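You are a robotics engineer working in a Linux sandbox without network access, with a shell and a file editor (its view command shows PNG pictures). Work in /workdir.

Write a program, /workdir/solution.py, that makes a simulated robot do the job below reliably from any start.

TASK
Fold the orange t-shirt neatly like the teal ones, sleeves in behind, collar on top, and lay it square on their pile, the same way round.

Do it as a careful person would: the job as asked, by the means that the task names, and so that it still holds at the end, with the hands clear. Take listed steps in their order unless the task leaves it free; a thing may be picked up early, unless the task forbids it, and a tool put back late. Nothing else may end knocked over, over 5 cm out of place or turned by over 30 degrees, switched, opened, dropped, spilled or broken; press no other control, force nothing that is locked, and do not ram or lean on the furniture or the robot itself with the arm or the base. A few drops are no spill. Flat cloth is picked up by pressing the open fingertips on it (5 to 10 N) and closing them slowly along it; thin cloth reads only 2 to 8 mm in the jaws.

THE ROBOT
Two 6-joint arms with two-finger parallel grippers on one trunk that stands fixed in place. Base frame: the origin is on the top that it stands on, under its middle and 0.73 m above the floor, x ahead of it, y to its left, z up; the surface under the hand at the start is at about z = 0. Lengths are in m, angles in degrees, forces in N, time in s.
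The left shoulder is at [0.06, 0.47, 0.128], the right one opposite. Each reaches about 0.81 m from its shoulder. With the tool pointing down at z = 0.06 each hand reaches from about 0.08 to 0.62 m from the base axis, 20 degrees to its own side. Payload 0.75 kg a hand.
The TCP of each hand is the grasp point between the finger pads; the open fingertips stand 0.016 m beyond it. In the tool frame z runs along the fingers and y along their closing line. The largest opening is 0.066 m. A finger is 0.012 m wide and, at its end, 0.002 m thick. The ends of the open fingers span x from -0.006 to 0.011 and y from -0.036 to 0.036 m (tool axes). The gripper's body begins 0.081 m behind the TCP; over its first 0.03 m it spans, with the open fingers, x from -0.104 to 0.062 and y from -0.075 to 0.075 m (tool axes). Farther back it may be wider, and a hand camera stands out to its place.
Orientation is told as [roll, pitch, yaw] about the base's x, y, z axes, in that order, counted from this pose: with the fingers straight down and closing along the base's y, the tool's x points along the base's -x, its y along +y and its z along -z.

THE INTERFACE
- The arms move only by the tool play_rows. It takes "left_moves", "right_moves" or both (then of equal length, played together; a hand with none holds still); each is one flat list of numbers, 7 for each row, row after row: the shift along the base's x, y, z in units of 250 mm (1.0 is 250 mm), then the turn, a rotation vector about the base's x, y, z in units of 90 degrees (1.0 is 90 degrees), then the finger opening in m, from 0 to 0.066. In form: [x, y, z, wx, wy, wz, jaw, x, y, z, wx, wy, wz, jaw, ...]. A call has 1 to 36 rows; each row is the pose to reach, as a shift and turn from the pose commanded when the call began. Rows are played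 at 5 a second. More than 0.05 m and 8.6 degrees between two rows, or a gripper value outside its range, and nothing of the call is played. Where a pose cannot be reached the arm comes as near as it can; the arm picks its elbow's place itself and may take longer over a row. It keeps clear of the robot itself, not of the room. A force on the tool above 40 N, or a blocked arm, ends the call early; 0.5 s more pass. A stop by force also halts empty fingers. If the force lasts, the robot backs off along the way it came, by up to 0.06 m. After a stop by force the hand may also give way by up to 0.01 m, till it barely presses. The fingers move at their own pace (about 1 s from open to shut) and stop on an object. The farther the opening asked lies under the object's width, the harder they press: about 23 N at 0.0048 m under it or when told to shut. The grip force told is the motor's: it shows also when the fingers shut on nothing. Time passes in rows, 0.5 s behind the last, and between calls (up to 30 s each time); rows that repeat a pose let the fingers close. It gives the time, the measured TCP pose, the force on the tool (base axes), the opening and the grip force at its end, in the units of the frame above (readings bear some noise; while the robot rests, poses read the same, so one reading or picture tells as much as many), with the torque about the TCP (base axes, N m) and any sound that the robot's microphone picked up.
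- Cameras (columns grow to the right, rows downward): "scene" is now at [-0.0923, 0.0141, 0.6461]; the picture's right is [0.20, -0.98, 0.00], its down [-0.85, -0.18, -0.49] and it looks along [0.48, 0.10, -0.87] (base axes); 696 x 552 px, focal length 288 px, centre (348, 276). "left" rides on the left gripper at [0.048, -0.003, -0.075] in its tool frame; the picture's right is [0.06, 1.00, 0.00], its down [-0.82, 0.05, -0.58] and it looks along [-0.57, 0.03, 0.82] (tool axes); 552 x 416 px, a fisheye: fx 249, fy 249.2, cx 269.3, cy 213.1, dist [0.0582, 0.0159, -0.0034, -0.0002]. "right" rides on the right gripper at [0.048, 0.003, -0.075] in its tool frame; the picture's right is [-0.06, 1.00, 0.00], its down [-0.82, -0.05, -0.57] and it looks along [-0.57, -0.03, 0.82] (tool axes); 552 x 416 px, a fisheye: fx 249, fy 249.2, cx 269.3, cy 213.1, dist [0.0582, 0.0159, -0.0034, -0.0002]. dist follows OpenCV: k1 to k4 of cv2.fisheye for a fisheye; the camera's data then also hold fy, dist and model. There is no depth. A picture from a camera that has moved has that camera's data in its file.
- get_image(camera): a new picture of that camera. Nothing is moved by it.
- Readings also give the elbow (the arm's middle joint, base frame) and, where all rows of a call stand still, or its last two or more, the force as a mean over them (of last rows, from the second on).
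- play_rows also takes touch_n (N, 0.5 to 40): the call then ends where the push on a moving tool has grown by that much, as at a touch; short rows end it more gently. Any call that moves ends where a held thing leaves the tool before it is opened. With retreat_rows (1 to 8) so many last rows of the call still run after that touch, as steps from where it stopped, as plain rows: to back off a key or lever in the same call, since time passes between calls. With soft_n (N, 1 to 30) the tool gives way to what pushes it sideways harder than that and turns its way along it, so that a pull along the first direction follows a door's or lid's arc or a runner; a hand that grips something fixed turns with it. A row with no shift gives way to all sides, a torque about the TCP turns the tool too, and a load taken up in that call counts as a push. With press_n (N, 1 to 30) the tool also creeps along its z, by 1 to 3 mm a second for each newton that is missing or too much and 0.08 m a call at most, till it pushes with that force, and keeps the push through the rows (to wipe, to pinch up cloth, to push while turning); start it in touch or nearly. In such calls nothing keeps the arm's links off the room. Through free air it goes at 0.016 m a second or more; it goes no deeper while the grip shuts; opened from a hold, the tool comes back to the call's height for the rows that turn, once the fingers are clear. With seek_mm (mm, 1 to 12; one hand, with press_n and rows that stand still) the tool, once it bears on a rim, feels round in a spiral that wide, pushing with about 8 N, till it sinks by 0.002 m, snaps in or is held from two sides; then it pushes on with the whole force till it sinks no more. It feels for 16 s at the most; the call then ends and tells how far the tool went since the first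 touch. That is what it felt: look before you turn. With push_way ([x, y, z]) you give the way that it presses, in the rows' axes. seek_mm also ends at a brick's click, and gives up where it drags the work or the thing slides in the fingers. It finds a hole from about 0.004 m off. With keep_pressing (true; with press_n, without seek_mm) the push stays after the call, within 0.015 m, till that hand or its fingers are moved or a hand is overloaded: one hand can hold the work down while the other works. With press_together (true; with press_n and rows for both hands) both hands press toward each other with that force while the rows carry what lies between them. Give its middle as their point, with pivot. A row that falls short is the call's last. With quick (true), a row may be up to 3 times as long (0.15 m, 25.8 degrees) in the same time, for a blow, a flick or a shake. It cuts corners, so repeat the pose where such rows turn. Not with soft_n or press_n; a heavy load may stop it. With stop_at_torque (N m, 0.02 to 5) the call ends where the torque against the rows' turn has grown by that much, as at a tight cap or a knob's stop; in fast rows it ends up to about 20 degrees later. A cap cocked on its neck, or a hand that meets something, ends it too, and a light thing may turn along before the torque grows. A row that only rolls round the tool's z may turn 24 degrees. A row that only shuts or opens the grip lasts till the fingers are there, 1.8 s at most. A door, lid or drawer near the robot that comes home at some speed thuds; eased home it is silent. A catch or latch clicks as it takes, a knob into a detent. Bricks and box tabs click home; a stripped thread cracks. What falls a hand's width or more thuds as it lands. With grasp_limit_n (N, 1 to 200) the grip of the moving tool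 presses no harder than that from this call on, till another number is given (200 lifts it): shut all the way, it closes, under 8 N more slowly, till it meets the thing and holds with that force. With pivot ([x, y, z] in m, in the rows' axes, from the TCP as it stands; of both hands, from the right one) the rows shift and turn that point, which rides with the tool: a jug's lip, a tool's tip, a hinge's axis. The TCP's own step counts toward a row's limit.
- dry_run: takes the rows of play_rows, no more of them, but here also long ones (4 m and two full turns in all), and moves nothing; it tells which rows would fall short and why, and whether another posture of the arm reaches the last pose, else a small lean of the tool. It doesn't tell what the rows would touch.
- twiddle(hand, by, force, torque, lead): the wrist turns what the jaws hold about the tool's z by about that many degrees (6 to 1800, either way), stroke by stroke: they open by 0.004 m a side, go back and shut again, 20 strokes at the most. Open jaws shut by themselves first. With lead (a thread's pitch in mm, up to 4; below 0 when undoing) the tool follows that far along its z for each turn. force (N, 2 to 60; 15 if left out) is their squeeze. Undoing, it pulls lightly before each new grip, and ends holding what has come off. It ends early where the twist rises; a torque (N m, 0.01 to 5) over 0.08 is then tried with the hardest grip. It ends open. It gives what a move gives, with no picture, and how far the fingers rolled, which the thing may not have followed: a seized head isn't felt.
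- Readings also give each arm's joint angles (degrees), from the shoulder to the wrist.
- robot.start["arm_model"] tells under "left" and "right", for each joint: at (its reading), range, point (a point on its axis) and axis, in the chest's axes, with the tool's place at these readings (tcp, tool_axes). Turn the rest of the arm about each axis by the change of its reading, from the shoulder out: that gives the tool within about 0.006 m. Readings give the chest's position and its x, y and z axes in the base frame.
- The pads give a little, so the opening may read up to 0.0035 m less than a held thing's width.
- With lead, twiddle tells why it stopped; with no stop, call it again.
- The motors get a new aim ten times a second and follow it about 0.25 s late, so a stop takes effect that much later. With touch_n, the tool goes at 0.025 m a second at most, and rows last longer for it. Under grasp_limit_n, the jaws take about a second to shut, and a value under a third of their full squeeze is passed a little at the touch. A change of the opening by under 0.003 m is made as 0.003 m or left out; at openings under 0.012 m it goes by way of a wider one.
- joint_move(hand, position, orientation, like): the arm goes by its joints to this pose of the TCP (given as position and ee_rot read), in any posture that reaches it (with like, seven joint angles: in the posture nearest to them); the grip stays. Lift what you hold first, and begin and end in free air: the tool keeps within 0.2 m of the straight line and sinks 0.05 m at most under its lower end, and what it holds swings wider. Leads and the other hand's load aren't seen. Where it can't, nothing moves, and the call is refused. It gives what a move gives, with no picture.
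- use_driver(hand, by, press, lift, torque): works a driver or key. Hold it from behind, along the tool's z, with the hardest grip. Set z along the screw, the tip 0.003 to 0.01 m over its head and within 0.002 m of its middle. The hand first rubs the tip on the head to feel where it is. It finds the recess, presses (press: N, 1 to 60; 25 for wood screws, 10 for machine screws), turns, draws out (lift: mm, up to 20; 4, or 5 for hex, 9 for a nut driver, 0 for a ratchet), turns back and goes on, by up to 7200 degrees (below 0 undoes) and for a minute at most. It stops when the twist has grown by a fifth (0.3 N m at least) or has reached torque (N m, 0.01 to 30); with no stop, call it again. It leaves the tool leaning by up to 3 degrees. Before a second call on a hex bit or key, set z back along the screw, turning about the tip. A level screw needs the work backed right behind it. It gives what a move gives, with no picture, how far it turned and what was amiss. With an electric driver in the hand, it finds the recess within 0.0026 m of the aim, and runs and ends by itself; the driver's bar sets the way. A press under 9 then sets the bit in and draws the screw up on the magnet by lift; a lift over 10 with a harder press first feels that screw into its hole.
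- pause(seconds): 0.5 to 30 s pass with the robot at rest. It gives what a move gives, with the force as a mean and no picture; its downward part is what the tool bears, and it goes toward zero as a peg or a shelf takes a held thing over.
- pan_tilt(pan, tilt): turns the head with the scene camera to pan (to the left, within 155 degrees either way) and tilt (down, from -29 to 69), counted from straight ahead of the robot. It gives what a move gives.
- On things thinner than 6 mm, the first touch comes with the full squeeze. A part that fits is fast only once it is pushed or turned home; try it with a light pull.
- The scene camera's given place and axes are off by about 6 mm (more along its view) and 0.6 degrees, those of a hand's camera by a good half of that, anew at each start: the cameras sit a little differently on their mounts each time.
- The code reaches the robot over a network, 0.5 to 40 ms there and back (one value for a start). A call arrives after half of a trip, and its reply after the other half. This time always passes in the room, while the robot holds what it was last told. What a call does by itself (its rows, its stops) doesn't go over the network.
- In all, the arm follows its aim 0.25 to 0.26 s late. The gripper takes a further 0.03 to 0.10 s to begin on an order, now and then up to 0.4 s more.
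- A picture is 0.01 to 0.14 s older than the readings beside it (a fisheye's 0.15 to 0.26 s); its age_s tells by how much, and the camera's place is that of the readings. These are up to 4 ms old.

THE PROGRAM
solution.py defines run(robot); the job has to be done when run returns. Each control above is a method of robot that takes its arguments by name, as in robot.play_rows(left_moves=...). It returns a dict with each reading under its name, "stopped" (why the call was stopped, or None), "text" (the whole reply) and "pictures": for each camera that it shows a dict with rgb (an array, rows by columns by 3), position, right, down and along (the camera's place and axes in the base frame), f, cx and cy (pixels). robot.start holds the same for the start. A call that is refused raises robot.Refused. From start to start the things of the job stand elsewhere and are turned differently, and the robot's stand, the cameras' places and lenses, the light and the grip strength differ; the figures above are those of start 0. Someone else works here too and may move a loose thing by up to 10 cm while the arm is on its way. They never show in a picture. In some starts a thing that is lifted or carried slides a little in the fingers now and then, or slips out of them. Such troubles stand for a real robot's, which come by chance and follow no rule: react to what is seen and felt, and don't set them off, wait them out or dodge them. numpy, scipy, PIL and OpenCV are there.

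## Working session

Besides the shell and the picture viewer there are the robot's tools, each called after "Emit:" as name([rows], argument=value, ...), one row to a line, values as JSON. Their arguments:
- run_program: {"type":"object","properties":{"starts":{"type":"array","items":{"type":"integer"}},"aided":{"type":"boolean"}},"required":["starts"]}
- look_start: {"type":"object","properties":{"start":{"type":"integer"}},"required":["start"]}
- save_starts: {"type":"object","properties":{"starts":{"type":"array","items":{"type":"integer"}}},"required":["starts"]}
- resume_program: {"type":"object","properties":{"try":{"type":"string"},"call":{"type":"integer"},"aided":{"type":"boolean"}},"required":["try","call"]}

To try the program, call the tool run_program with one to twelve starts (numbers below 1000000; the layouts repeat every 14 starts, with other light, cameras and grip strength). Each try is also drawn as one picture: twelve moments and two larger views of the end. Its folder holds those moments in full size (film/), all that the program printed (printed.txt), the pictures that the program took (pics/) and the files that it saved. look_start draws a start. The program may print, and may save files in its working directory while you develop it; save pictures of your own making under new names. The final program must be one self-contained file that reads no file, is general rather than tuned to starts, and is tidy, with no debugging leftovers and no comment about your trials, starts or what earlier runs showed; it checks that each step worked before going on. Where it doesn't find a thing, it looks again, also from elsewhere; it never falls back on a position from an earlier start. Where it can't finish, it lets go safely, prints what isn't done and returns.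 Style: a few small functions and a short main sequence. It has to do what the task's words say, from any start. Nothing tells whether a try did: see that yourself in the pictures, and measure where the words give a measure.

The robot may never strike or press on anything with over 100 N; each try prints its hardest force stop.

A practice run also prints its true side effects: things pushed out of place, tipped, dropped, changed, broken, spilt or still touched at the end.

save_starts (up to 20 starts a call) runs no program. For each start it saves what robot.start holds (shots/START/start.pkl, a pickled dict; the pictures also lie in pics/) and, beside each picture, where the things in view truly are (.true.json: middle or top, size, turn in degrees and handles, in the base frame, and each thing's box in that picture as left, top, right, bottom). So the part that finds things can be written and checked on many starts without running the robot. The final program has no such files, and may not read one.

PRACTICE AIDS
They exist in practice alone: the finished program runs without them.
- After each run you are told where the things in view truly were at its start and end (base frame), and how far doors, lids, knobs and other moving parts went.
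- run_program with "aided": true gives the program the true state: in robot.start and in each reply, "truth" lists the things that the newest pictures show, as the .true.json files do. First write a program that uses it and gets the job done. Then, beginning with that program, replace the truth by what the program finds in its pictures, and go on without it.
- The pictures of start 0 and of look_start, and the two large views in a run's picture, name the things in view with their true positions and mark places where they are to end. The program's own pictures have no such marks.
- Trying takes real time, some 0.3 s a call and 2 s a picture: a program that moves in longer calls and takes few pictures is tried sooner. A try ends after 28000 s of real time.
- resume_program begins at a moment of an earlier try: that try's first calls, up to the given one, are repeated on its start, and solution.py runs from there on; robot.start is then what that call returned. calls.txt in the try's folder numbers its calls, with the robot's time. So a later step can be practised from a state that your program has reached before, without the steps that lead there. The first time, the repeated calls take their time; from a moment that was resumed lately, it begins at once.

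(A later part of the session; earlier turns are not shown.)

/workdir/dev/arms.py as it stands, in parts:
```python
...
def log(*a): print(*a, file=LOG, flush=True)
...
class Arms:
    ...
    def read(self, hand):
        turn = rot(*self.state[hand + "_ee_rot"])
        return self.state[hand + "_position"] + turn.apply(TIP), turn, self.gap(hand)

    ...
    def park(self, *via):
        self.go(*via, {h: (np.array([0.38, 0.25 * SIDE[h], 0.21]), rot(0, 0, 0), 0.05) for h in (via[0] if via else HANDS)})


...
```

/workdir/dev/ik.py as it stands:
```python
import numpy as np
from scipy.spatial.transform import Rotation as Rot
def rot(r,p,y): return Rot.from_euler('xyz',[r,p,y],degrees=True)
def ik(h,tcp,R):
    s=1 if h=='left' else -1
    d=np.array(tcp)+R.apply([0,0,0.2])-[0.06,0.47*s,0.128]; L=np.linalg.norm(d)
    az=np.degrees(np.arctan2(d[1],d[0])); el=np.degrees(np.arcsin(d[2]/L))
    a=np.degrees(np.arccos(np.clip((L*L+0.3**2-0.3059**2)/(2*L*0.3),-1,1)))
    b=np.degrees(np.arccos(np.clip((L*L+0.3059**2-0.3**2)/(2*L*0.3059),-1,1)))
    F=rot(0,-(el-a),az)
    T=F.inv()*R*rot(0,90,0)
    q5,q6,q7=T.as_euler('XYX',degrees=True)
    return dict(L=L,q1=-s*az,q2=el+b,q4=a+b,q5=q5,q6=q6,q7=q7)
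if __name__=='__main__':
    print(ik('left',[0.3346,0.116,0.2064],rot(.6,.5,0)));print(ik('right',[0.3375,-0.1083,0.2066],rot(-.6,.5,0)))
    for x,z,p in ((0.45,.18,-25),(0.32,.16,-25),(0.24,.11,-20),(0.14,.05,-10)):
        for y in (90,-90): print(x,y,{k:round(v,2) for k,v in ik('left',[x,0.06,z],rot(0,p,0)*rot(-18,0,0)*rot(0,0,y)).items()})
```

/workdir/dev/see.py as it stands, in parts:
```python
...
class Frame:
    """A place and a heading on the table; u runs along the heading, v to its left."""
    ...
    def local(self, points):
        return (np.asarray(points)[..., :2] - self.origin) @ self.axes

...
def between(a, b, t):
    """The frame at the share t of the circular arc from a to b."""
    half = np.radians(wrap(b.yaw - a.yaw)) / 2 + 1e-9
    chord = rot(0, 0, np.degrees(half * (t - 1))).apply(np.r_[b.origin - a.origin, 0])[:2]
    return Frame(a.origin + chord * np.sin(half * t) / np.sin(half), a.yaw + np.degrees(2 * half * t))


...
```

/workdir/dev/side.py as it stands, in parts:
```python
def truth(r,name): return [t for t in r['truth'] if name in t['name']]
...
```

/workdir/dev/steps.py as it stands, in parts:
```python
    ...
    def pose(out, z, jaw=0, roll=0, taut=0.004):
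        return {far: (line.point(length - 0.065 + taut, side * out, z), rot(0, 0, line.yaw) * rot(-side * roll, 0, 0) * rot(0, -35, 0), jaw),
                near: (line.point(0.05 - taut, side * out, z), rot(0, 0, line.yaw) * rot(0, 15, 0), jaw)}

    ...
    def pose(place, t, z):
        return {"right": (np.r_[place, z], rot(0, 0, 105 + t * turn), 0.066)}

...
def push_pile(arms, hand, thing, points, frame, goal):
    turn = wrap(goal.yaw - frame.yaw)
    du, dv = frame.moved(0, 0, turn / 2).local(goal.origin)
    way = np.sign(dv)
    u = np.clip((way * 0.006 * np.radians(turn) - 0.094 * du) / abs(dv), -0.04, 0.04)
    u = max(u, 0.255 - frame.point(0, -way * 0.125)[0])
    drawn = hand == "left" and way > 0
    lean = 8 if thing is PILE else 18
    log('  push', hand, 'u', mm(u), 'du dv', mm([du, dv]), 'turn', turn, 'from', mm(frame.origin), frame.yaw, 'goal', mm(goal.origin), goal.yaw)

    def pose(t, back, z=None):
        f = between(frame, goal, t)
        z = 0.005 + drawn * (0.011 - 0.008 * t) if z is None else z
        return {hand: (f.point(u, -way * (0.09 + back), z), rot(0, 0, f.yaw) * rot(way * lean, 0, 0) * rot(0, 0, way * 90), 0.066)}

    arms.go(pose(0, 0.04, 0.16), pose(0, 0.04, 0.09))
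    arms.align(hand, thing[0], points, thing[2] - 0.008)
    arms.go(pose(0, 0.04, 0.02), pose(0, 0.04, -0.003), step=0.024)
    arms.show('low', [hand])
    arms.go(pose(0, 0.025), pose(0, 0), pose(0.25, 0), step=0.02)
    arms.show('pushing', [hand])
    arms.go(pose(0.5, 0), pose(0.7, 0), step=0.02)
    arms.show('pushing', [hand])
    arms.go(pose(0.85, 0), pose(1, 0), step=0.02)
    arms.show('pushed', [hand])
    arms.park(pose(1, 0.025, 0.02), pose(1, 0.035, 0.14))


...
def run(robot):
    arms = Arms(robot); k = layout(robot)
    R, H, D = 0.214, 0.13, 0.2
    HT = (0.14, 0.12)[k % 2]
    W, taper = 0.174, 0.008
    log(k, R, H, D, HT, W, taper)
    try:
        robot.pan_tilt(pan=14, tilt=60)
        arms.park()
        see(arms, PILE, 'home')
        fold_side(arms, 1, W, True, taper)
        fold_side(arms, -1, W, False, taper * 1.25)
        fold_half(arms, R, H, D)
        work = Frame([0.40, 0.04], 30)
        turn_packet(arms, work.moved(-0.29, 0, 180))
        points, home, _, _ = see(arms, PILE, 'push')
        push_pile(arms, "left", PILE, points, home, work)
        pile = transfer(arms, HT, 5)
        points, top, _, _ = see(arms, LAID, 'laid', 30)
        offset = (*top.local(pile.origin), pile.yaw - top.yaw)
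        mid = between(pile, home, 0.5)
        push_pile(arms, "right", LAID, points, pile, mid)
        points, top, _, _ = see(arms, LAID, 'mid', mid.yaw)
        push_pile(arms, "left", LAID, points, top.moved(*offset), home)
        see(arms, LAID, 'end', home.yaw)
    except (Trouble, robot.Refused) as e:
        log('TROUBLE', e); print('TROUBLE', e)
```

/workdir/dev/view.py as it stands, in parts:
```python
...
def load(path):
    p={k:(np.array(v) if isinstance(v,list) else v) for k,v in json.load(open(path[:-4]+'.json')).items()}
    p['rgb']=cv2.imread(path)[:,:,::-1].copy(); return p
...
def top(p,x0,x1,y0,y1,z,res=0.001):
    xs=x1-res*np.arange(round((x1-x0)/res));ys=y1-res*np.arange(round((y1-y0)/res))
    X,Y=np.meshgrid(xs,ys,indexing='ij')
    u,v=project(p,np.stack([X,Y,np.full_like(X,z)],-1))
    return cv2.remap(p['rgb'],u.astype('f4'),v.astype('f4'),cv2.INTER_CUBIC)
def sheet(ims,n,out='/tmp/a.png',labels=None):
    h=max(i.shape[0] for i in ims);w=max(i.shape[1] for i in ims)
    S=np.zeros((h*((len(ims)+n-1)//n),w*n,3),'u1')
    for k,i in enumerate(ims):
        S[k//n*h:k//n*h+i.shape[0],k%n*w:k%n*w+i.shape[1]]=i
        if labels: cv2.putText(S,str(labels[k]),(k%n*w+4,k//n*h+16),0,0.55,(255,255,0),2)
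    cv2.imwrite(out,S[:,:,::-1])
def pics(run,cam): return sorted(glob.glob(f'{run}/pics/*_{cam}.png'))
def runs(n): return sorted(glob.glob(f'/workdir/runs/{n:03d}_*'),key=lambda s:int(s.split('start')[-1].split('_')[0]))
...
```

```bash
cd /workdir && python3 - <<'E'
s=open('dev/steps.py').read()
s=s.replace("mid = between(pile, home, 0.5)","mid = between(pile, home, (0.225 - pile.origin[1]) / (home.origin[1] - pile.origin[1]))")
s=s.replace("arms.park(pose(1, 0.025, 0.02), pose(1, 0.035, 0.14))","arms.park(pose(1, 0.025, 0.02), pose(1, 0.035 + 0.06 * (hand == 'right'), 0.14 - 0.05 * (hand == 'right')))")
open('dev/steps.py','w').write(s)
E
cat dev/see.py dev/arms.py dev/steps.py > solution.py; python3 dev/fake.py 0 1 2 3 4 5 6 7 8 9 10 11 12 13| cut -c1-250 | grep -v "  push"
```

```text
0 0.214 0.13 0.2 0.14 0.174 0.008
1 0.214 0.13 0.2 0.12 0.174 0.008
2 0.214 0.13 0.2 0.14 0.174 0.008
3 0.214 0.13 0.2 0.12 0.174 0.008
4 0.214 0.13 0.2 0.14 0.174 0.008
5 0.214 0.13 0.2 0.12 0.174 0.008
6 0.214 0.13 0.2 0.14 0.174 0.008
7 0.214 0.13 0.2 0.12 0.174 0.008
8 0.214 0.13 0.2 0.14 0.174 0.008
9 0.214 0.13 0.2 0.12 0.174 0.008
10 0.214 0.13 0.2 0.14 0.174 0.008
11 0.214 0.13 0.2 0.12 0.174 0.008
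12 0.214 0.13 0.2 0.14 0.174 0.008
13 0.214 0.13 0.2 0.12 0.174 0.008
0 123.20000000000002
1 122.60000000000001
2 122.20000000000002
3 122.40000000000002
  t 113.5 ['w', 'push_pile'] {'ikleft': (3, [0.36, 0.1, 0.01], {'L': 0.54, 'q1': 52.53, 'q2': 34.41, 'q4': 53.56, 'q5': 3.82, 'q6': 88.45, 'q7': -168.25})}
  t 114.8 ['w', 'push_pile'] {'ikleft': (0, [0.36, 0.11, 0.02], {'L': 0.54, 'q1': 52.35, 'q2': 36.71, 'q4': 55.97, 'q5': 3.87, 'q6': 88.34, 'q7': -168.09})}
4 122.60000000000004
5 122.60000000000002
6 123.60000000000002
7 123.60000000000002
8 123.20000000000002
9 122.20000000000002
10 122.20000000000002
11 123.00000000000001
12 123.00000000000001
13 123.40000000000002
```

```bash
cd /workdir && python3 -c "
import pickle
s=pickle.load(open('shots/0/start.pkl','rb')); m=s['arm_model']['left']
print([j['range'] for j in (m['joints'] if isinstance(m,dict) and 'joints' in m else m)])"
```

```text
Traceback (most recent call last):
  File "<string>", line 4, in <module>
    print([j['range'] for j in (m['joints'] if isinstance(m,dict) and 'joints' in m else m)])
           ~^^^^^^^^^
TypeError: string indices must be integers, not 'str'
```

Emit:
run_program(starts=[56,57,58,59,60,61,62,63], aided=true)

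```text
start 56: the program ran to its end; ended at 92 s after 51 calls; force stops 1, the hardest at 52 N; side effects: crew pile was pushed out of place; crew pile is still touched; crew shirt is still touched; picture: runs/015_start56/film.png
truly, at the start (base frame, m): orange t-shirt middle [0.291, 0.0, 0.002], its own corners (two of the hem, then the upper outer ends) [[0.054, 0.159, 0.002], [0.065, -0.174, 0.002], [0.415, -0.248, 0.003], [0.397, 0.256, 0.003]], the middle of its top edge [0.494, 0.007, 0.002], 100% lying open; folded teal t-shirt middle [0.311, 0.426, 0.031], turned 71.0 degrees; folded teal t-shirt middle [0.313, 0.42, 0.01], turned 69.0 degrees
truly, at the end (base frame, m): orange t-shirt middle [0.191, -0.101, 0.014], its own corners (two of the hem, then the upper outer ends) [[0.224, -0.072, 0.001], [0.18, -0.064, 0.001], [0.205, -0.158, 0.01], [0.143, -0.136, 0.001]], the middle of its top edge [0.148, -0.215, 0.002], 27% lying open; folded teal t-shirt middle [0.383, 0.039, 0.028], turned 121.0 degrees; folded teal t-shirt middle [0.377, 0.046, 0.01], turned 121.0 degrees
TROUBLE stopped in row 6 (right hand): the force on the tool passed its limit at 52 N (the readings are from after the stop); the commanded pose is now the measured one

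start 57: the program ran to its end; ended at 148 s after 82 calls; force stops 0; side effects: none; picture: runs/015_start57/film.png
truly, at the start (base frame, m): orange t-shirt middle [0.291, 0.0, 0.002], its own corners (two of the hem, then the upper outer ends) [[0.054, 0.159, 0.002], [0.065, -0.174, 0.002], [0.415, -0.248, 0.003], [0.397, 0.256, 0.003]], the middle of its top edge [0.494, 0.007, 0.002], 100% lying open; folded teal t-shirt middle [0.305, 0.4, 0.031], turned 111.0 degrees; folded teal t-shirt middle [0.307, 0.396, 0.01], turned 108.0 degrees
truly, at the end (base frame, m): orange t-shirt middle [0.325, 0.426, 0.053], its own corners (two of the hem, then the upper outer ends) [[0.232, 0.367, 0.048], [0.235, 0.425, 0.051], [0.281, 0.374, 0.059], [0.269, 0.468, 0.051]], the middle of its top edge [0.223, 0.386, 0.047], 27% lying open; folded teal t-shirt middle [0.313, 0.414, 0.031], turned 102.0 degrees; folded teal t-shirt middle [0.315, 0.41, 0.01], turned 101.0 degrees

start 58: the program ran to its end; ended at 139 s after 76 calls; force stops 0; side effects: none; picture: runs/015_start58/film.png
truly, at the start (base frame, m): orange t-shirt middle [0.291, 0.0, 0.002], its own corners (two of the hem, then the upper outer ends) [[0.054, 0.159, 0.002], [0.065, -0.174, 0.002], [0.415, -0.248, 0.003], [0.397, 0.256, 0.003]], the middle of its top edge [0.494, 0.007, 0.002], 100% lying open; folded teal t-shirt middle [0.283, 0.381, 0.031], turned 84.0 degrees; folded teal t-shirt middle [0.285, 0.383, 0.01], turned 81.0 degrees
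truly, at the end (base frame, m): orange t-shirt middle [0.327, 0.372, 0.053], its own corners (two of the hem, then the upper outer ends) [[0.233, 0.34, 0.052], [0.234, 0.384, 0.051], [0.275, 0.337, 0.055], [0.285, 0.424, 0.052]], the middle of its top edge [0.219, 0.383, 0.047], 28% lying open; folded teal t-shirt middle [0.316, 0.373, 0.031], turned 81.0 degrees; folded teal t-shirt middle [0.311, 0.377, 0.01], turned 83.0 degrees

start 59: the program ran to its end; ended at 139 s after 74 calls; force stops 0; side effects: none; picture: runs/015_start59/film.png
truly, at the start (base frame, m): orange t-shirt middle [0.291, 0.0, 0.002], its own corners (two of the hem, then the upper outer ends) [[0.054, 0.159, 0.002], [0.065, -0.174, 0.002], [0.415, -0.248, 0.003], [0.397, 0.256, 0.003]], the middle of its top edge [0.494, 0.007, 0.002], 100% lying open; folded teal t-shirt middle [0.388, 0.432, 0.031], turned 97.0 degrees; folded teal t-shirt middle [0.388, 0.424, 0.01], turned 94.0 degrees
truly, at the end (base frame, m): orange t-shirt middle [0.388, 0.449, 0.052], its own corners (two of the hem, then the upper outer ends) [[0.32, 0.391, 0.048], [0.305, 0.46, 0.052], [0.319, 0.452, 0.049], [0.333, 0.452, 0.047]], the middle of its top edge [0.276, 0.411, 0.043], 31% lying open; folded teal t-shirt middle [0.382, 0.443, 0.031], turned 97.0 degrees; folded teal t-shirt middle [0.378, 0.438, 0.01], turned 95.0 degrees

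start 60: the program ran to its end; ended at 149 s after 80 calls; force stops 0; side effects: none; picture: runs/015_start60/film.png
truly, at the start (base frame, m): orange t-shirt middle [0.291, -0.1, 0.002], its own corners (two of the hem, then the upper outer ends) [[0.054, 0.059, 0.002], [0.065, -0.274, 0.002], [0.415, -0.348, 0.003], [0.397, 0.156, 0.003]], the middle of its top edge [0.494, -0.093, 0.002], 100% lying open; folded teal t-shirt middle [0.268, 0.3, 0.031], turned 113.0 degrees; folded teal t-shirt middle [0.271, 0.298, 0.01], turned 110.0 degrees
truly, at the end (base frame, m): orange t-shirt middle [0.286, 0.296, 0.052], its own corners (two of the hem, then the upper outer ends) [[0.237, 0.22, 0.051], [0.187, 0.287, 0.051], [0.255, 0.264, 0.05], [0.216, 0.315, 0.051]], the middle of its top edge [0.176, 0.251, 0.043], 31% lying open; folded teal t-shirt middle [0.275, 0.298, 0.031], turned 109.0 degrees; folded teal t-shirt middle [0.276, 0.291, 0.01], turned 110.0 degrees; clothes peg middle [0.39, 0.56, 0.005], turned 110.0 degrees; clothes peg middle [0.31, 0.58, 0.005], turned 55.0 degrees; clothes peg middle [0.22, 0.56, 0.005], turned 165.0 degrees

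start 61: the program ran to its end; ended at 118 s after 67 calls; force stops 1, the hardest at 40 N; side effects: crew pile was pushed out of place; crew shirt is still touched; picture: runs/015_start61/film.png
truly, at the start (base frame, m): orange t-shirt middle [0.291, 0.0, 0.002], its own corners (two of the hem, then the upper outer ends) [[0.054, 0.159, 0.002], [0.065, -0.174, 0.002], [0.415, -0.248, 0.003], [0.397, 0.256, 0.003]], the middle of its top edge [0.494, 0.007, 0.002], 100% lying open; folded teal t-shirt middle [0.33, 0.392, 0.031], turned 101.0 degrees; folded teal t-shirt middle [0.331, 0.382, 0.01], turned 99.0 degrees
truly, at the end (base frame, m): orange t-shirt middle [0.42, 0.175, 0.053], its own corners (two of the hem, then the upper outer ends) [[0.34, 0.114, 0.054], [0.328, 0.192, 0.051], [0.408, 0.146, 0.051], [0.37, 0.205, 0.051]], the middle of its top edge [0.315, 0.12, 0.043], 29% lying open; folded teal t-shirt middle [0.405, 0.16, 0.01], turned 110.0 degrees; folded teal t-shirt middle [0.407, 0.161, 0.031], turned 107.0 degrees
TROUBLE stopped in row 3 (right hand): the force on the tool passed its limit at 40 N (the readings are from after the stop); the commanded pose is now the measured one

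start 62: the program ran to its end; ended at 137 s after 75 calls; force stops 0; side effects: none; picture: runs/015_start62/film.png
truly, at the start (base frame, m): orange t-shirt middle [0.291, 0.0, 0.002], its own corners (two of the hem, then the upper outer ends) [[0.054, 0.159, 0.002], [0.065, -0.174, 0.002], [0.415, -0.248, 0.003], [0.397, 0.256, 0.003]], the middle of its top edge [0.494, 0.007, 0.002], 100% lying open; folded teal t-shirt middle [0.298, 0.426, 0.031], turned 104.0 degrees; folded teal t-shirt middle [0.299, 0.417, 0.01], turned 101.0 degrees
truly, at the end (base frame, m): orange t-shirt middle [0.302, 0.44, 0.053], its own corners (two of the hem, then the upper outer ends) [[0.215, 0.379, 0.051], [0.213, 0.417, 0.051], [0.247, 0.394, 0.054], [0.253, 0.479, 0.052]], the middle of its top edge [0.195, 0.42, 0.048], 27% lying open; folded teal t-shirt middle [0.29, 0.425, 0.031], turned 102.0 degrees; folded teal t-shirt middle [0.289, 0.421, 0.01], turned 102.0 degrees

start 63: the program ran to its end; ended at 133 s after 76 calls; force stops 0; side effects: none; picture: runs/015_start63/film.png
truly, at the start (base frame, m): orange t-shirt middle [0.291, 0.0, 0.002], its own corners (two of the hem, then the upper outer ends) [[0.054, 0.159, 0.002], [0.065, -0.174, 0.002], [0.415, -0.248, 0.003], [0.397, 0.256, 0.003]], the middle of its top edge [0.494, 0.007, 0.002], 100% lying open; folded teal t-shirt middle [0.286, 0.418, 0.031], turned 90.0 degrees; folded teal t-shirt middle [0.287, 0.416, 0.01], turned 88.0 degrees
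truly, at the end (base frame, m): orange t-shirt middle [0.304, 0.433, 0.053], its own corners (two of the hem, then the upper outer ends) [[0.22, 0.424, 0.053], [0.222, 0.482, 0.051], [0.273, 0.416, 0.053], [0.256, 0.487, 0.053]], the middle of its top edge [0.192, 0.432, 0.036], 28% lying open; folded teal t-shirt middle [0.313, 0.425, 0.031], turned 87.0 degrees; folded teal t-shirt middle [0.31, 0.429, 0.01], turned 87.0 degrees
```

```bash
cd /workdir; cat > dev/stages.py <<'E'
import sys; sys.path.insert(0,'/workdir/dev')
from view import *
import re
def crop(path,c,z,half=0.17,res=0.0015): return top(load(path),c[0]-half,c[0]+half,c[1]-half,c[1]+half,z,res)
if __name__=='__main__':
    n=int(sys.argv[1]); a,b=int(sys.argv[2]),int(sys.argv[3]); ims=[];lab=[]
    for r in runs(n)[a:b]:
        P=pics(r,'scene'); k=r.split('start')[1]; L=open(r+'/log.txt').read()
        def c(tag,i=0):
            m=re.findall(r'see '+tag+r' \w+ [\d.]+ \[(-?\d+), (-?\d+)\]',L); return np.array(m[i],float)/1e3 if m else np.array([0.3,0.1])
        for i,cc,z,h,res in ((4,c('strip'),0.008,0.25,0.0022),(5,c('packet'),0.015,0.17,0.0015),(8,c('staged'),0.015,0.17,0.0015),(9,c('work')-[0.07,0.04],0.05,0.25,0.0022),(11,c('work'),0.055,0.17,0.0015),(13,c('end'),0.055,0.17,0.0015)):
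            ims.append(crop(P[i],cc,z,h,res) if i<len(P) else np.zeros((9,9,3),'u1')); lab.append(k+':'+str(i))
    sheet(ims,6,labels=lab,out=sys.argv[4] if len(sys.argv)>4 else '/tmp/a.png')
E
python3 dev/stages.py 15 0 4; python3 dev/stages.py 15 4 8 /tmp/b.png; grep -v truth runs/015_start56/log.txt | tail -22 | cut -c1-220;  grep -v truth runs/015_start61/log.txt | tail -12 | cut -c1-220
```

```text
shut t=44.2 r tip=[279, -31, 14] aim=[278, -35, 1] rot=[0.6, -28.4, 91.4] F=[-0.7, 0.0, 9.3] gap=0.0078 gf=8.3
down t=49.8 l tip=[145, 68, 32] aim=[143, 67, 22] rot=[-0.8, -27.7, -88.7] F=[1.1, -0.7, 2.9] gap=0.0067 gf=9.8
down t=49.8 r tip=[138, -40, 32] aim=[135, -39, 22] rot=[1.0, -27.5, 91.5] F=[1.2, 0.7, 4.7] gap=0.0075 gf=7.1
see packet orange 55.1 [227, 27] 4.1 [207, 186] fill 0.897 notch 10 -1
  align right [  1.7  -2.4 -12.1] [ 0.6 -6.   3. ] [1.1 1.6] 174
press t=59.9 r tip=[223, 30, 12] aim=[225, 29, 2] rot=[1.1, -0.5, 105.0] F=[1.4, 5.9, 15.4] gap=0.0659 gf=0.2
press t=60.6 r tip=[223, 29, 12] aim=[225, 29, 7] rot=[1.1, -0.4, 105.0] F=[0.1, 2.1, 11.7] gap=0.0659 gf=0.2
turned t=66.9 r tip=[152, -102, 11] aim=[147, -103, 7] rot=[0.8, -0.8, -54.5] F=[3.2, 6.8, 6.3] gap=0.0659 gf=0.4
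see push teal 69.7 [317, 424] -17.6 [209, 179] fill 0.92 notch -1 3
  push left u -23 du dv [41, -390] turn 47.613197157140974 from [317, 424] -17.613197157140974 goal [400, 40] 30
  align left [-4.9 -9.6  2.6] [-2.6 -3.5 -1.3] [1.1 2. ] 84
low t=74.9 l tip=[339, 565, 7] aim=[340, 564, -3] rot=[-1.0, -8.6, -107.7] F=[1.6, 0.3, 2.6] gap=0.0659 gf=0.1
pushing t=77.2 l tip=[296, 428, 7] aim=[299, 425, 5] rot=[-2.5, -8.8, -95.7] F=[7.1, 0.6, -1.3] gap=0.0659 gf=0.2
pushing t=79.9 l tip=[296, 242, 10] aim=[301, 236, 5] rot=[-1.4, -7.9, -74.0] F=[-4.6, 5.0, 1.5] gap=0.0659 gf=0.1
pushed t=82.1 l tip=[337, 122, 9] aim=[340, 116, 5] rot=[-1.4, -7.9, -60.0] F=[-5.9, 7.3, 3.1] gap=0.0659 gf=0.0
see work teal 85.0 [384, 36] 31.2 [214, 180] fill 0.932 notch 0 7
see staged orange 85.0 [188, -110] 65.0 [219, 184] fill 0.905 notch -1 9
  edges [109, 104] packet in pile frame [-244, -23] 33.8
  align left [-0.3 11.3 -3.6] [-4.   5.5 -0.9] [1.3 1.9] 89
  align right [-5.4  3.3 -3.9] [-6.2 -6.1  2.2] [2.1 7.2] 117
   !! 91.9 stopped in row 6 (right hand): the force on the tool passed its limit at 52 N (the readings are from after the stop); the commanded pose is now the measured one ['stops so far: 1, the hardest at 52 N', 'stoppe
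TROUBLE stopped in row 6 (right hand): the force on the tool passed its limit at 52 N (the readings are from after the stop); the commanded pose is now the measured one
laid t=101.5 l tip=[473, 145, 69] aim=[478, 143, 67] rot=[-6.8, -26.6, -56.1] F=[-8.2, 4.2, -0.7] gap=0.0067 gf=27.8
laid t=101.5 r tip=[535, 42, 67] aim=[540, 43, 67] rot=[-34.3, -33.0, 139.9] F=[-12.3, -8.2, 1.7] gap=0.0067 gf=23.9
see held orange 101.5 [410, 50] 31.2 [237, 199] fill 0.834 notch -2 -7
  offset [-11, 10] 0.1
see laid orange 107.8 [419, 53] 34.7 [246, 197] fill 0.877 notch 3 0
  push right u -13 du dv [15, 186] turn -10.302758384503306 from [424, 47] 31.074927997859646 goal [357, 221] 20.772169613356354
  align right [-13.5  17.8   0.7] [-3.7  0.9 -1.4] [0.8 2.4] 68
low t=113.5 r tip=[492, -90, 9] aim=[493, -89, -3] rot=[1.0, -19.3, 121.2] F=[2.6, 0.1, 16.2] gap=0.0646 gf=0.1
pushing t=115.2 r tip=[454, -22, 11] aim=[449, -14, 5] rot=[1.1, -18.5, 118.0] F=[-6.4, -10.2, 6.0] gap=0.0659 gf=0.0
pushing t=116.8 r tip=[423, 47, 12] aim=[411, 62, 5] rot=[-2.7, -20.3, 114.4] F=[-2.2, -10.1, 3.4] gap=0.0659 gf=0.0
   !! 117.8 stopped in row 3 (right hand): the force on the tool passed its limit at 40 N (the readings are from after the stop); the commanded pose is now the measured one ['stops so far: 1, the hardest at 40 N', 'stopp
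TROUBLE stopped in row 3 (right hand): the force on the tool passed its limit at 40 N (the readings are from after the stop); the commanded pose is now the measured one
```

View /tmp/a.png

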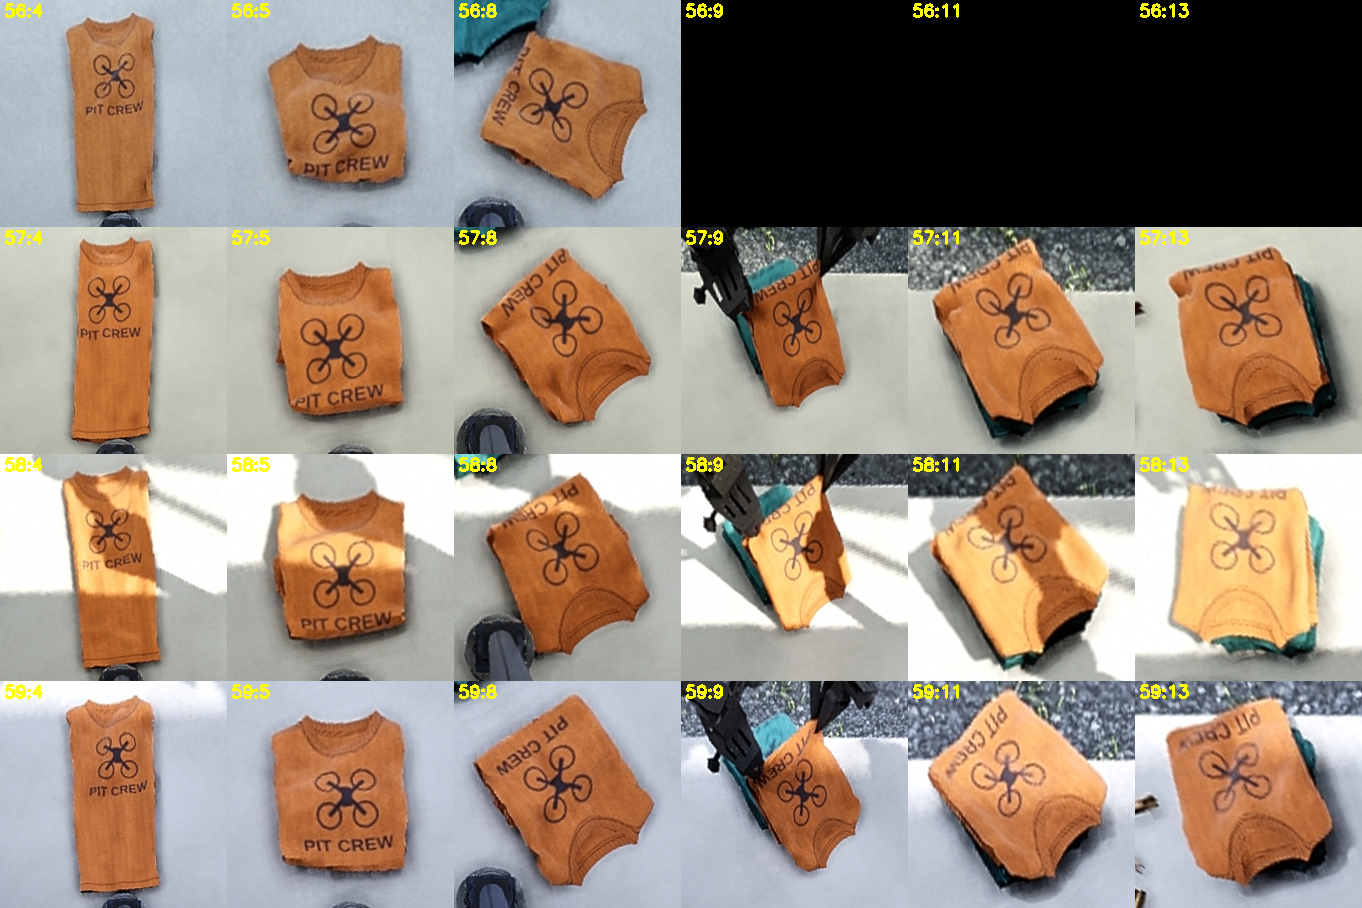

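View /tmp/b.png

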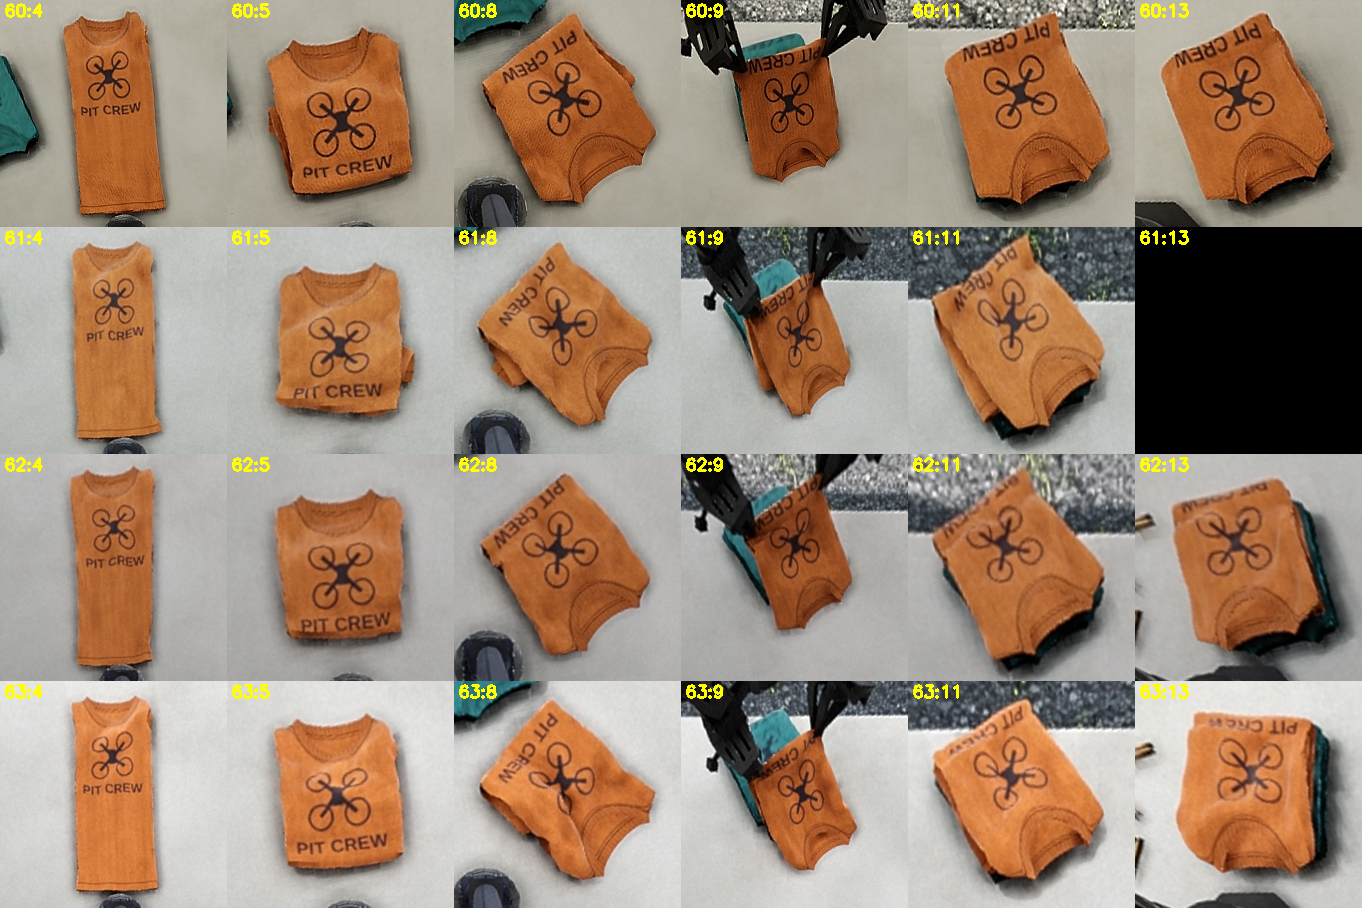

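```bash
cd /workdir && cat > dev/ev.py <<'E'
import sys,re; sys.path.insert(0,'/workdir/dev')
from view import *
from see import *
def truths(L,tag):
    m=re.search(r'see '+tag+r' .*\n((?:   truth.*\n)+)',L)
    if not m: return None
    o=re.search(r'truth orange (\[.*?\]) corners (\[\[.*?\]\]) own (\[\[.*?\]\]) neck (\[.*?\]) top ([\d.]+)',m[1])
    t=[(np.array(eval(a))/1e3,float(b)) for a,b in re.findall(r'truth teal (\[.*?\]) ([-\d.]+)',m[1])]
    t.sort(key=lambda x:-x[0][2])
    return [np.array(eval(x))/1e3 for x in o.groups()[:4]]+[float(o[5])],[Frame(c[:2],y-90) for c,y in t]
if __name__=='__main__':
  for r in runs(int(sys.argv[1])):
    L=open(r+'/log.txt').read(); k=r.split('start')[1]
    for tag in sys.argv[2:]:
        T=truths(L,tag)
        if not T: continue
        (c,cor,own,neck,topz),teal=T; F=teal[0]
        m=lambda x:np.round(F.local(x)*1e3).astype(int).tolist()
        s=re.search(r'see '+tag+r' \w+ [\d.]+ (\[.*?\]) (\S+) (\[.*?\])',L)
        print(k,tag,'c',m(c),'corners',m(cor),'neck',m(neck),'top',topz,'| seen',m(np.array(eval(s[1]))/1e3),round(float(s[2])-F.yaw,1),s[3],'| slab2',m(teal[-1].origin),teal[-1].yaw-F.yaw)
E
python3 dev/ev.py 15 work | sed 's/c \[.*top//' ; python3 dev/ev.py 15 held laid end; grep -E "edges|offset" runs/015*/log.txt | cut -c10-; grep -E "^turned|^press.* r .*rot=.*, 10[45]" runs/015*/log.txt | cut -c10-150
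```

```text
56 work  0.048 | seen [5, 1] 0.2 [214, 180] | slab2 [-1, 9] 0.0
57 work  0.042 | seen [9, 3] 0.4 [217, 184] | slab2 [8, 9] 0.0
58 work  0.038 | seen [17, 1] 1.9 [219, 186] | slab2 [1, 9] 1.0
59 work  0.039 | seen [-4, 7] 2.5 [212, 176] | slab2 [7, 11] -1.0
60 work  0.037 | seen [-6, -3] 0.3 [214, 182] | slab2 [-1, 3] -2.0
61 work  0.04 | seen [-9, 3] -0.9 [217, 182] | slab2 [5, 8] 0.0
62 work  0.038 | seen [7, 7] -1.0 [220, 183] | slab2 [6, 9] 0.0
63 work  0.046 | seen [6, 12] 1.8 [215, 182] | slab2 [3, 9] 0.0
57 held c [13, 7] corners [[94, 99], [-85, 93], [-76, -99], [86, -81]] neck [-95, -10] top 0.089 | seen [11, 7] 0.7 [229, 182] | slab2 [8, 9] 0.0
57 laid c [15, 7] corners [[110, 94], [-85, 93], [-76, -98], [115, -67]] neck [-94, -10] top 0.076 | seen [15, 8] 3.2 [234, 182] | slab2 [8, 9] 0.0
57 end c [14, 9] corners [[109, 96], [-85, 94], [-84, -89], [117, -65]] neck [-94, -9] top 0.075 | seen [11, 15] 3.3 [230, 186] | slab2 [1, -4] -1.0
58 held c [6, 1] corners [[84, 100], [-101, 95], [-82, -103], [82, -78]] neck [-102, -6] top 0.092 | seen [13, 5] 0.7 [233, 190] | slab2 [1, 9] 1.0
58 laid c [11, 1] corners [[97, 100], [-98, 93], [-76, -105], [118, -63]] neck [-97, -8] top 0.076 | seen [19, 4] 5.3 [240, 191] | slab2 [1, 9] 1.0
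58 end c [11, 1] corners [[-95, 95], [-79, -103], [119, -66], [96, 100]] neck [-97, -5] top 0.074 | seen [10, 10] 5.5 [225, 191] | slab2 [-6, 3] 2.0
59 held c [2, 2] corners [[82, 104], [-128, 69], [-71, -120], [100, -78]] neck [-112, -20] top 0.083 | seen [-18, 7] 7.5 [238, 192] | slab2 [7, 10] -1.0
59 laid c [7, 1] corners [[96, 102], [-125, 67], [-68, -120], [119, -69]] neck [-108, -21] top 0.072 | seen [-13, 8] 9.6 [240, 191] | slab2 [6, 9] -1.0
59 end c [7, 5] corners [[93, 110], [-127, 68], [-87, -95], [122, -64]] neck [-109, -19] top 0.072 | seen [-15, -3] 12.7 [241, 194] | slab2 [-5, -4] -2.0
60 held c [9, -5] corners [[95, 91], [-101, 93], [-85, -112], [89, -91]] neck [-109, -14] top 0.091 | seen [-12, -9] -0.6 [245, 204] | slab2 [-1, 3] -2.0
60 laid c [11, -6] corners [[102, 92], [-99, 93], [-85, -112], [118, -82]] neck [-108, -14] top 0.078 | seen [-8, -6] 3.8 [244, 199] | slab2 [-1, 3] -2.0
60 end c [10, -5] corners [[102, 91], [-99, 96], [-86, -110], [117, -83]] neck [-109, -12] top 0.077 | seen [-8, -9] 4.3 [243, 199] | slab2 [-1, -7] 1.0
61 held c [8, 7] corners [[83, 98], [-118, 76], [-83, -99], [84, -77]] neck [-106, -14] top 0.089 | seen [-23, 13] -0.8 [237, 199] | slab2 [4, 9] 0.0
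61 laid c [15, 6] corners [[107, 91], [-112, 74], [-77, -100], [114, -79]] neck [-100, -15] top 0.079 | seen [-14, 11] 1.7 [246, 197] | slab2 [5, 9] 0.0
62 held c [10, 5] corners [[92, 91], [-78, 116], [-83, -92], [82, -79]] neck [-97, 10] top 0.091 | seen [2, 12] -8.5 [230, 191] | slab2 [6, 9] 0.0
62 laid c [15, 5] corners [[115, 88], [-76, 115], [-78, -93], [113, -73]] neck [-95, 9] top 0.074 | seen [7, 12] -1.7 [228, 188] | slab2 [6, 9] 0.0
62 end c [15, 12] corners [[114, 97], [-78, 120], [-77, -88], [115, -64]] neck [-94, 15] top 0.073 | seen [7, 14] 2.5 [221, 183] | slab2 [-2, -4] 0.0
63 held c [-17, 7] corners [[66, 94], [-132, 75], [-122, -90], [81, -80]] neck [-128, -2] top 0.081 | seen [-26, 19] 3.4 [229, 189] | slab2 [1, 8] 0.0
63 laid c [-9, 7] corners [[84, 91], [-123, 77], [-116, -89], [94, -80]] neck [-121, -2] top 0.077 | seen [-17, 20] 0.8 [231, 187] | slab2 [1, 7] 0.0
63 end c [-9, 8] corners [[-116, 86], [-117, -88], [94, -80], [84, 93]] neck [-121, 1] top 0.076 | seen [-25, 18] 0.6 [225, 184] | slab2 [-3, 4] 0.0
start56/log.txt:  edges [109, 104] packet in pile frame [-244, -23] 33.8
start57/log.txt:  edges [107, 112] packet in pile frame [-298, 8] 12.1
start57/log.txt:  offset [1, 4] 0.2
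start58/log.txt:  edges [104, 116] packet in pile frame [-295, 33] -7.8
start58/log.txt:  offset [-4, 4] -1.2
start59/log.txt:  edges [118, 118] packet in pile frame [-324, 14] -2.2
start59/log.txt:  offset [-13, 1] 5.1
start60/log.txt:  edges [110, 122] packet in pile frame [-251, -79] 16.8
start60/log.txt:  offset [-6, -6] -0.9
start61/log.txt:  edges [116, 114] packet in pile frame [-316, 5] 14.9
start61/log.txt:  offset [-11, 10] 0.1
start62/log.txt:  edges [108, 113] packet in pile frame [-343, 19] 1.4
start62/log.txt:  offset [-6, 5] -7.5
start63/log.txt:  edges [113, 115] packet in pile frame [-273, -10] 17.2
start63/log.txt:  offset [-19, 13] 0.6
start56/log.txt:press t=59.9 r tip=[223, 30, 12] aim=[225, 29, 2] rot=[1.1, -0.5, 105.0] F=[1.4, 5.9, 15.4] gap=0.0659 gf=0.2
start56/log.txt:press t=60.6 r tip=[223, 29, 12] aim=[225, 29, 7] rot=[1.1, -0.4, 105.0] F=[0.1, 2.1, 11.7] gap=0.0659 gf=0.2
start56/log.txt:turned t=66.9 r tip=[152, -102, 11] aim=[147, -103, 7] rot=[0.8, -0.8, -54.5] F=[3.2, 6.8, 6.3] gap=0.0659 gf=0.4
start57/log.txt:press t=73.6 r tip=[211, 16, 12] aim=[210, 18, 2] rot=[1.2, -0.6, 104.8] F=[-0.2, 0.7, 4.9] gap=0.0638 gf=0.1
start57/log.txt:turned t=79.9 r tip=[150, -105, 7] aim=[145, -106, 2] rot=[0.8, -1.1, -55.1] F=[3.5, 7.7, 6.7] gap=0.0643 gf=1.2
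start58/log.txt:press t=65.8 r tip=[209, 8, 9] aim=[209, 11, 2] rot=[0.8, -0.6, 105.1] F=[0.9, 2.2, 4.6] gap=0.066 gf=0.1
start58/log.txt:turned t=72.2 r tip=[139, -102, 5] aim=[135, -103, 2] rot=[0.9, -1.1, -52.5] F=[4.2, 7.6, 7.0] gap=0.066 gf=0.1
start59/log.txt:press t=65.8 r tip=[220, 19, 10] aim=[222, 19, 2] rot=[0.9, -0.6, 104.9] F=[0.6, 1.7, 5.6] gap=0.0637 gf=0.0
start59/log.txt:turned t=72.1 r tip=[161, -100, 9] aim=[157, -103, 2] rot=[1.1, -0.8, -52.3] F=[3.6, 6.9, 10.7] gap=0.064 gf=1.0
start60/log.txt:press t=71.0 r tip=[207, 23, 13] aim=[208, 22, 2] rot=[0.5, -1.1, 105.2] F=[0.6, 0.8, 15.1] gap=0.066 gf=0.1
start60/log.txt:press t=71.7 r tip=[207, 23, 13] aim=[208, 22, 7] rot=[0.6, -1.0, 105.2] F=[0.3, -0.4, 11.4] gap=0.066 gf=0.1
start60/log.txt:turned t=78.1 r tip=[153, -97, 12] aim=[149, -99, 7] rot=[0.6, -0.8, -60.4] F=[4.5, 6.3, 9.0] gap=0.066 gf=0.0
start61/log.txt:press t=61.5 r tip=[218, 15, 15] aim=[219, 14, 2] rot=[1.0, -1.0, 105.2] F=[-0.9, 0.9, 10.3] gap=0.0646 gf=0.5
start61/log.txt:turned t=67.8 r tip=[159, -99, 11] aim=[152, -103, 2] rot=[1.5, -1.0, -47.9] F=[4.5, 6.6, 11.1] gap=0.0646 gf=0.4
start62/log.txt:press t=62.0 r tip=[215, 19, 11] aim=[217, 20, 2] rot=[1.1, -0.3, 104.9] F=[0.0, 1.7, 5.1] gap=0.064 gf=0.1
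start62/log.txt:turned t=68.3 r tip=[154, -104, 10] aim=[149, -107, 2] rot=[1.4, -0.6, -52.4] F=[4.0, 7.0, 10.1] gap=0.0644 gf=0.8
start63/log.txt:press t=58.2 r tip=[216, 18, 11] aim=[217, 17, 2] rot=[0.0, -0.9, 104.9] F=[0.6, 2.0, 8.1] gap=0.066 gf=0.1
start63/log.txt:turned t=64.5 r tip=[156, -105, 9] aim=[149, -110, 2] rot=[0.7, -0.4, -55.2] F=[3.9, 6.7, 13.1] gap=0.066 gf=0.0
```

```bash
cd /workdir && for k in 57 58 59 60 62 63; do echo $k; sed -n '/push right/,$p' runs/015_start$k/log.txt | grep -E "^(low|push)|!!" | cut -c1-112; done
```

```text
57
low t=123.7 r tip=[471, -89, 6] aim=[471, -87, -3] rot=[1.4, -18.6, 117.0] F=[2.7, -0.4, 13.4] gap=0.065 gf=0.0
pushing t=125.4 r tip=[435, -8, 8] aim=[433, -1, 5] rot=[1.7, -18.3, 116.0] F=[-9.8, -12.0, 1.0] gap=0.066 gf=0.
pushing t=127.1 r tip=[402, 83, 8] aim=[400, 90, 5] rot=[-6.4, -22.9, 117.6] F=[-7.7, -10.8, 3.8] gap=0.066 gf=0
pushed t=128.4 r tip=[382, 147, 14] aim=[380, 151, 5] rot=[-16.3, -30.2, 120.9] F=[-7.3, -11.9, 4.8] gap=0.0658 
low t=138.4 l tip=[355, 119, 10] aim=[354, 117, -3] rot=[-0.8, -19.3, 106.3] F=[4.8, -5.1, 16.9] gap=0.0635 gf=0
pushing t=140.3 l tip=[332, 198, 10] aim=[337, 197, 14] rot=[0.2, -20.9, 107.1] F=[6.3, -7.4, -1.6] gap=0.066 gf
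pushing t=141.8 l tip=[322, 273, 10] aim=[325, 273, 10] rot=[0.0, -20.3, 109.0] F=[5.2, -5.9, -2.2] gap=0.066 gf
pushed t=143.1 l tip=[313, 325, 8] aim=[316, 323, 8] rot=[0.2, -20.1, 110.3] F=[5.7, -5.1, -2.7] gap=0.066 gf=0.
58
low t=116.9 r tip=[478, -97, 2] aim=[482, -96, -3] rot=[1.4, -18.5, 123.9] F=[3.6, 1.0, 9.7] gap=0.0634 gf=0.2
pushing t=118.6 r tip=[441, -44, 2] aim=[424, -25, 5] rot=[1.8, -17.4, 116.3] F=[12.9, -1.4, 10.4] gap=0.066 gf=
pushing t=120.3 r tip=[366, 42, 3] aim=[369, 50, 5] rot=[1.9, -17.8, 108.8] F=[-8.7, -11.7, -0.6] gap=0.066 gf=0
pushed t=121.7 r tip=[338, 98, 2] aim=[339, 105, 5] rot=[1.2, -18.0, 102.8] F=[-8.5, -14.7, -0.5] gap=0.066 gf=0
low t=130.7 l tip=[376, 47, 4] aim=[378, 45, -3] rot=[-0.8, -19.3, 95.1] F=[2.4, -2.6, 2.0] gap=0.0647 gf=0.0
pushing t=132.7 l tip=[349, 132, 3] aim=[354, 131, 14] rot=[0.4, -20.6, 92.4] F=[5.5, -10.1, -1.9] gap=0.0647 gf
pushing t=134.5 l tip=[319, 218, 8] aim=[324, 216, 10] rot=[0.6, -20.1, 87.5] F=[5.0, -8.2, -1.7] gap=0.0647 gf=
pushed t=135.9 l tip=[304, 275, 7] aim=[308, 274, 8] rot=[0.4, -19.9, 84.0] F=[3.5, -6.1, -2.1] gap=0.0647 gf=0.
59
low t=116.2 r tip=[505, -64, 4] aim=[508, -62, -3] rot=[-2.0, -19.2, 126.4] F=[1.7, 0.7, 9.7] gap=0.0648 gf=0.4
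pushing t=117.8 r tip=[473, -5, 6] aim=[466, 8, 5] rot=[-4.4, -19.6, 123.8] F=[9.7, -1.1, 12.8] gap=0.0659 gf=2.
pushing t=119.3 r tip=[446, 66, 12] aim=[435, 78, 5] rot=[-11.3, -23.4, 120.4] F=[-6.1, -16.8, 11.3] gap=0.0651 
pushed t=120.8 r tip=[426, 118, 17] aim=[419, 126, 5] rot=[-17.6, -29.6, 120.4] F=[0.5, -7.5, 14.2] gap=0.0659 g
low t=130.6 l tip=[417, 80, 3] aim=[420, 77, -3] rot=[-1.5, -17.3, 109.6] F=[-1.0, 0.9, 1.7] gap=0.0648 gf=0.0
pushing t=132.5 l tip=[390, 174, 3] aim=[395, 170, 14] rot=[0.1, -21.1, 106.4] F=[7.4, -8.0, -0.2] gap=0.0648 gf
pushing t=134.2 l tip=[378, 273, 5] aim=[383, 272, 10] rot=[0.6, -20.5, 100.7] F=[6.9, -6.7, -2.1] gap=0.0648 gf
pushed t=135.5 l tip=[376, 340, 5] aim=[381, 341, 8] rot=[1.0, -19.8, 97.0] F=[6.4, -5.0, -2.0] gap=0.0648 gf=0.
60
low t=125.5 r tip=[405, -107, 6] aim=[405, -105, -3] rot=[0.8, -18.9, 104.8] F=[-4.0, -7.0, 17.3] gap=0.0645 gf=
pushing t=127.3 r tip=[383, -22, 7] aim=[381, -14, 5] rot=[0.4, -18.7, 106.2] F=[-4.6, -9.7, 4.9] gap=0.066 gf=0
pushing t=129.0 r tip=[357, 74, 8] aim=[354, 81, 5] rot=[0.8, -18.6, 108.5] F=[-5.2, -11.4, 2.2] gap=0.066 gf=0.
pushed t=130.4 r tip=[343, 134, 14] aim=[333, 143, 5] rot=[-7.6, -25.4, 113.2] F=[-2.2, -9.1, 5.3] gap=0.066 gf=
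low t=140.6 l tip=[355, 88, 8] aim=[356, 86, -3] rot=[-1.3, -19.1, 109.4] F=[1.1, -1.7, 2.4] gap=0.0657 gf=0.1
pushing t=142.3 l tip=[332, 146, 9] aim=[336, 143, 14] rot=[-0.5, -20.9, 109.6] F=[5.3, -7.7, -1.2] gap=0.0657 g
pushing t=143.5 l tip=[320, 179, 9] aim=[323, 177, 10] rot=[-0.4, -21.0, 111.0] F=[5.1, -7.7, -1.9] gap=0.0657 g
pushed t=144.4 l tip=[311, 202, 7] aim=[314, 200, 8] rot=[-0.8, -20.8, 112.5] F=[5.4, -7.5, -2.2] gap=0.0657 gf=
62
low t=113.3 r tip=[518, -57, 2] aim=[521, -56, -3] rot=[-5.9, -19.4, 127.3] F=[-12.1, -8.0, 0.7] gap=0.0655 gf=0
pushing t=115.1 r tip=[487, -7, 3] aim=[472, 12, 5] rot=[-6.8, -19.8, 124.6] F=[14.2, 4.4, 4.0] gap=0.0651 gf=0.
pushing t=116.6 r tip=[431, 70, 5] aim=[430, 77, 5] rot=[-9.9, -23.3, 122.6] F=[-2.8, -4.1, 2.5] gap=0.0651 gf=0
pushed t=118.0 r tip=[407, 115, 7] aim=[405, 122, 5] rot=[-14.4, -27.0, 121.7] F=[-7.3, -11.7, 4.9] gap=0.0651 g
low t=127.6 l tip=[424, 85, 3] aim=[427, 84, -3] rot=[-1.7, -17.2, 111.1] F=[-8.8, 9.1, 6.7] gap=0.0644 gf=0.0
pushing t=129.6 l tip=[383, 176, 5] aim=[388, 174, 14] rot=[0.2, -20.4, 108.8] F=[7.2, -9.4, 0.2] gap=0.0644 gf=
pushing t=131.3 l tip=[346, 273, 7] aim=[350, 272, 10] rot=[0.5, -20.2, 105.8] F=[6.0, -6.5, -1.2] gap=0.064 gf=
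pushed t=132.6 l tip=[324, 338, 7] aim=[327, 338, 8] rot=[0.4, -19.7, 103.7] F=[6.0, -6.2, -1.0] gap=0.064 gf=0.
63
low t=110.0 r tip=[470, -69, 6] aim=[470, -66, -3] rot=[0.6, -18.7, 121.4] F=[2.0, -1.9, 17.7] gap=0.0634 gf=0.0
pushing t=111.7 r tip=[424, -1, 7] aim=[419, 9, 5] rot=[0.5, -18.3, 117.2] F=[-7.4, -8.9, 2.8] gap=0.0653 gf=0.4
pushing t=113.4 r tip=[378, 79, 7] aim=[372, 87, 5] rot=[-1.8, -20.1, 111.4] F=[-6.1, -13.7, 5.8] gap=0.0653 gf=
pushed t=114.7 r tip=[350, 137, 12] aim=[346, 141, 5] rot=[-7.7, -26.8, 109.3] F=[-0.5, -8.8, 9.4] gap=0.065 gf=
low t=124.2 l tip=[333, 92, 5] aim=[334, 93, -3] rot=[-0.5, -19.2, 102.3] F=[1.3, -1.5, 2.8] gap=0.065 gf=0.0
pushing t=126.1 l tip=[307, 182, 9] aim=[311, 180, 14] rot=[0.3, -20.8, 99.3] F=[4.0, -8.8, -3.0] gap=0.065 gf=0
pushing t=127.8 l tip=[289, 270, 10] aim=[292, 269, 10] rot=[0.2, -20.3, 94.1] F=[4.2, -6.2, -2.7] gap=0.065 gf=
pushed t=129.1 l tip=[281, 329, 10] aim=[284, 329, 8] rot=[0.1, -19.8, 90.7] F=[3.7, -5.6, -1.8] gap=0.065 gf=0.
```

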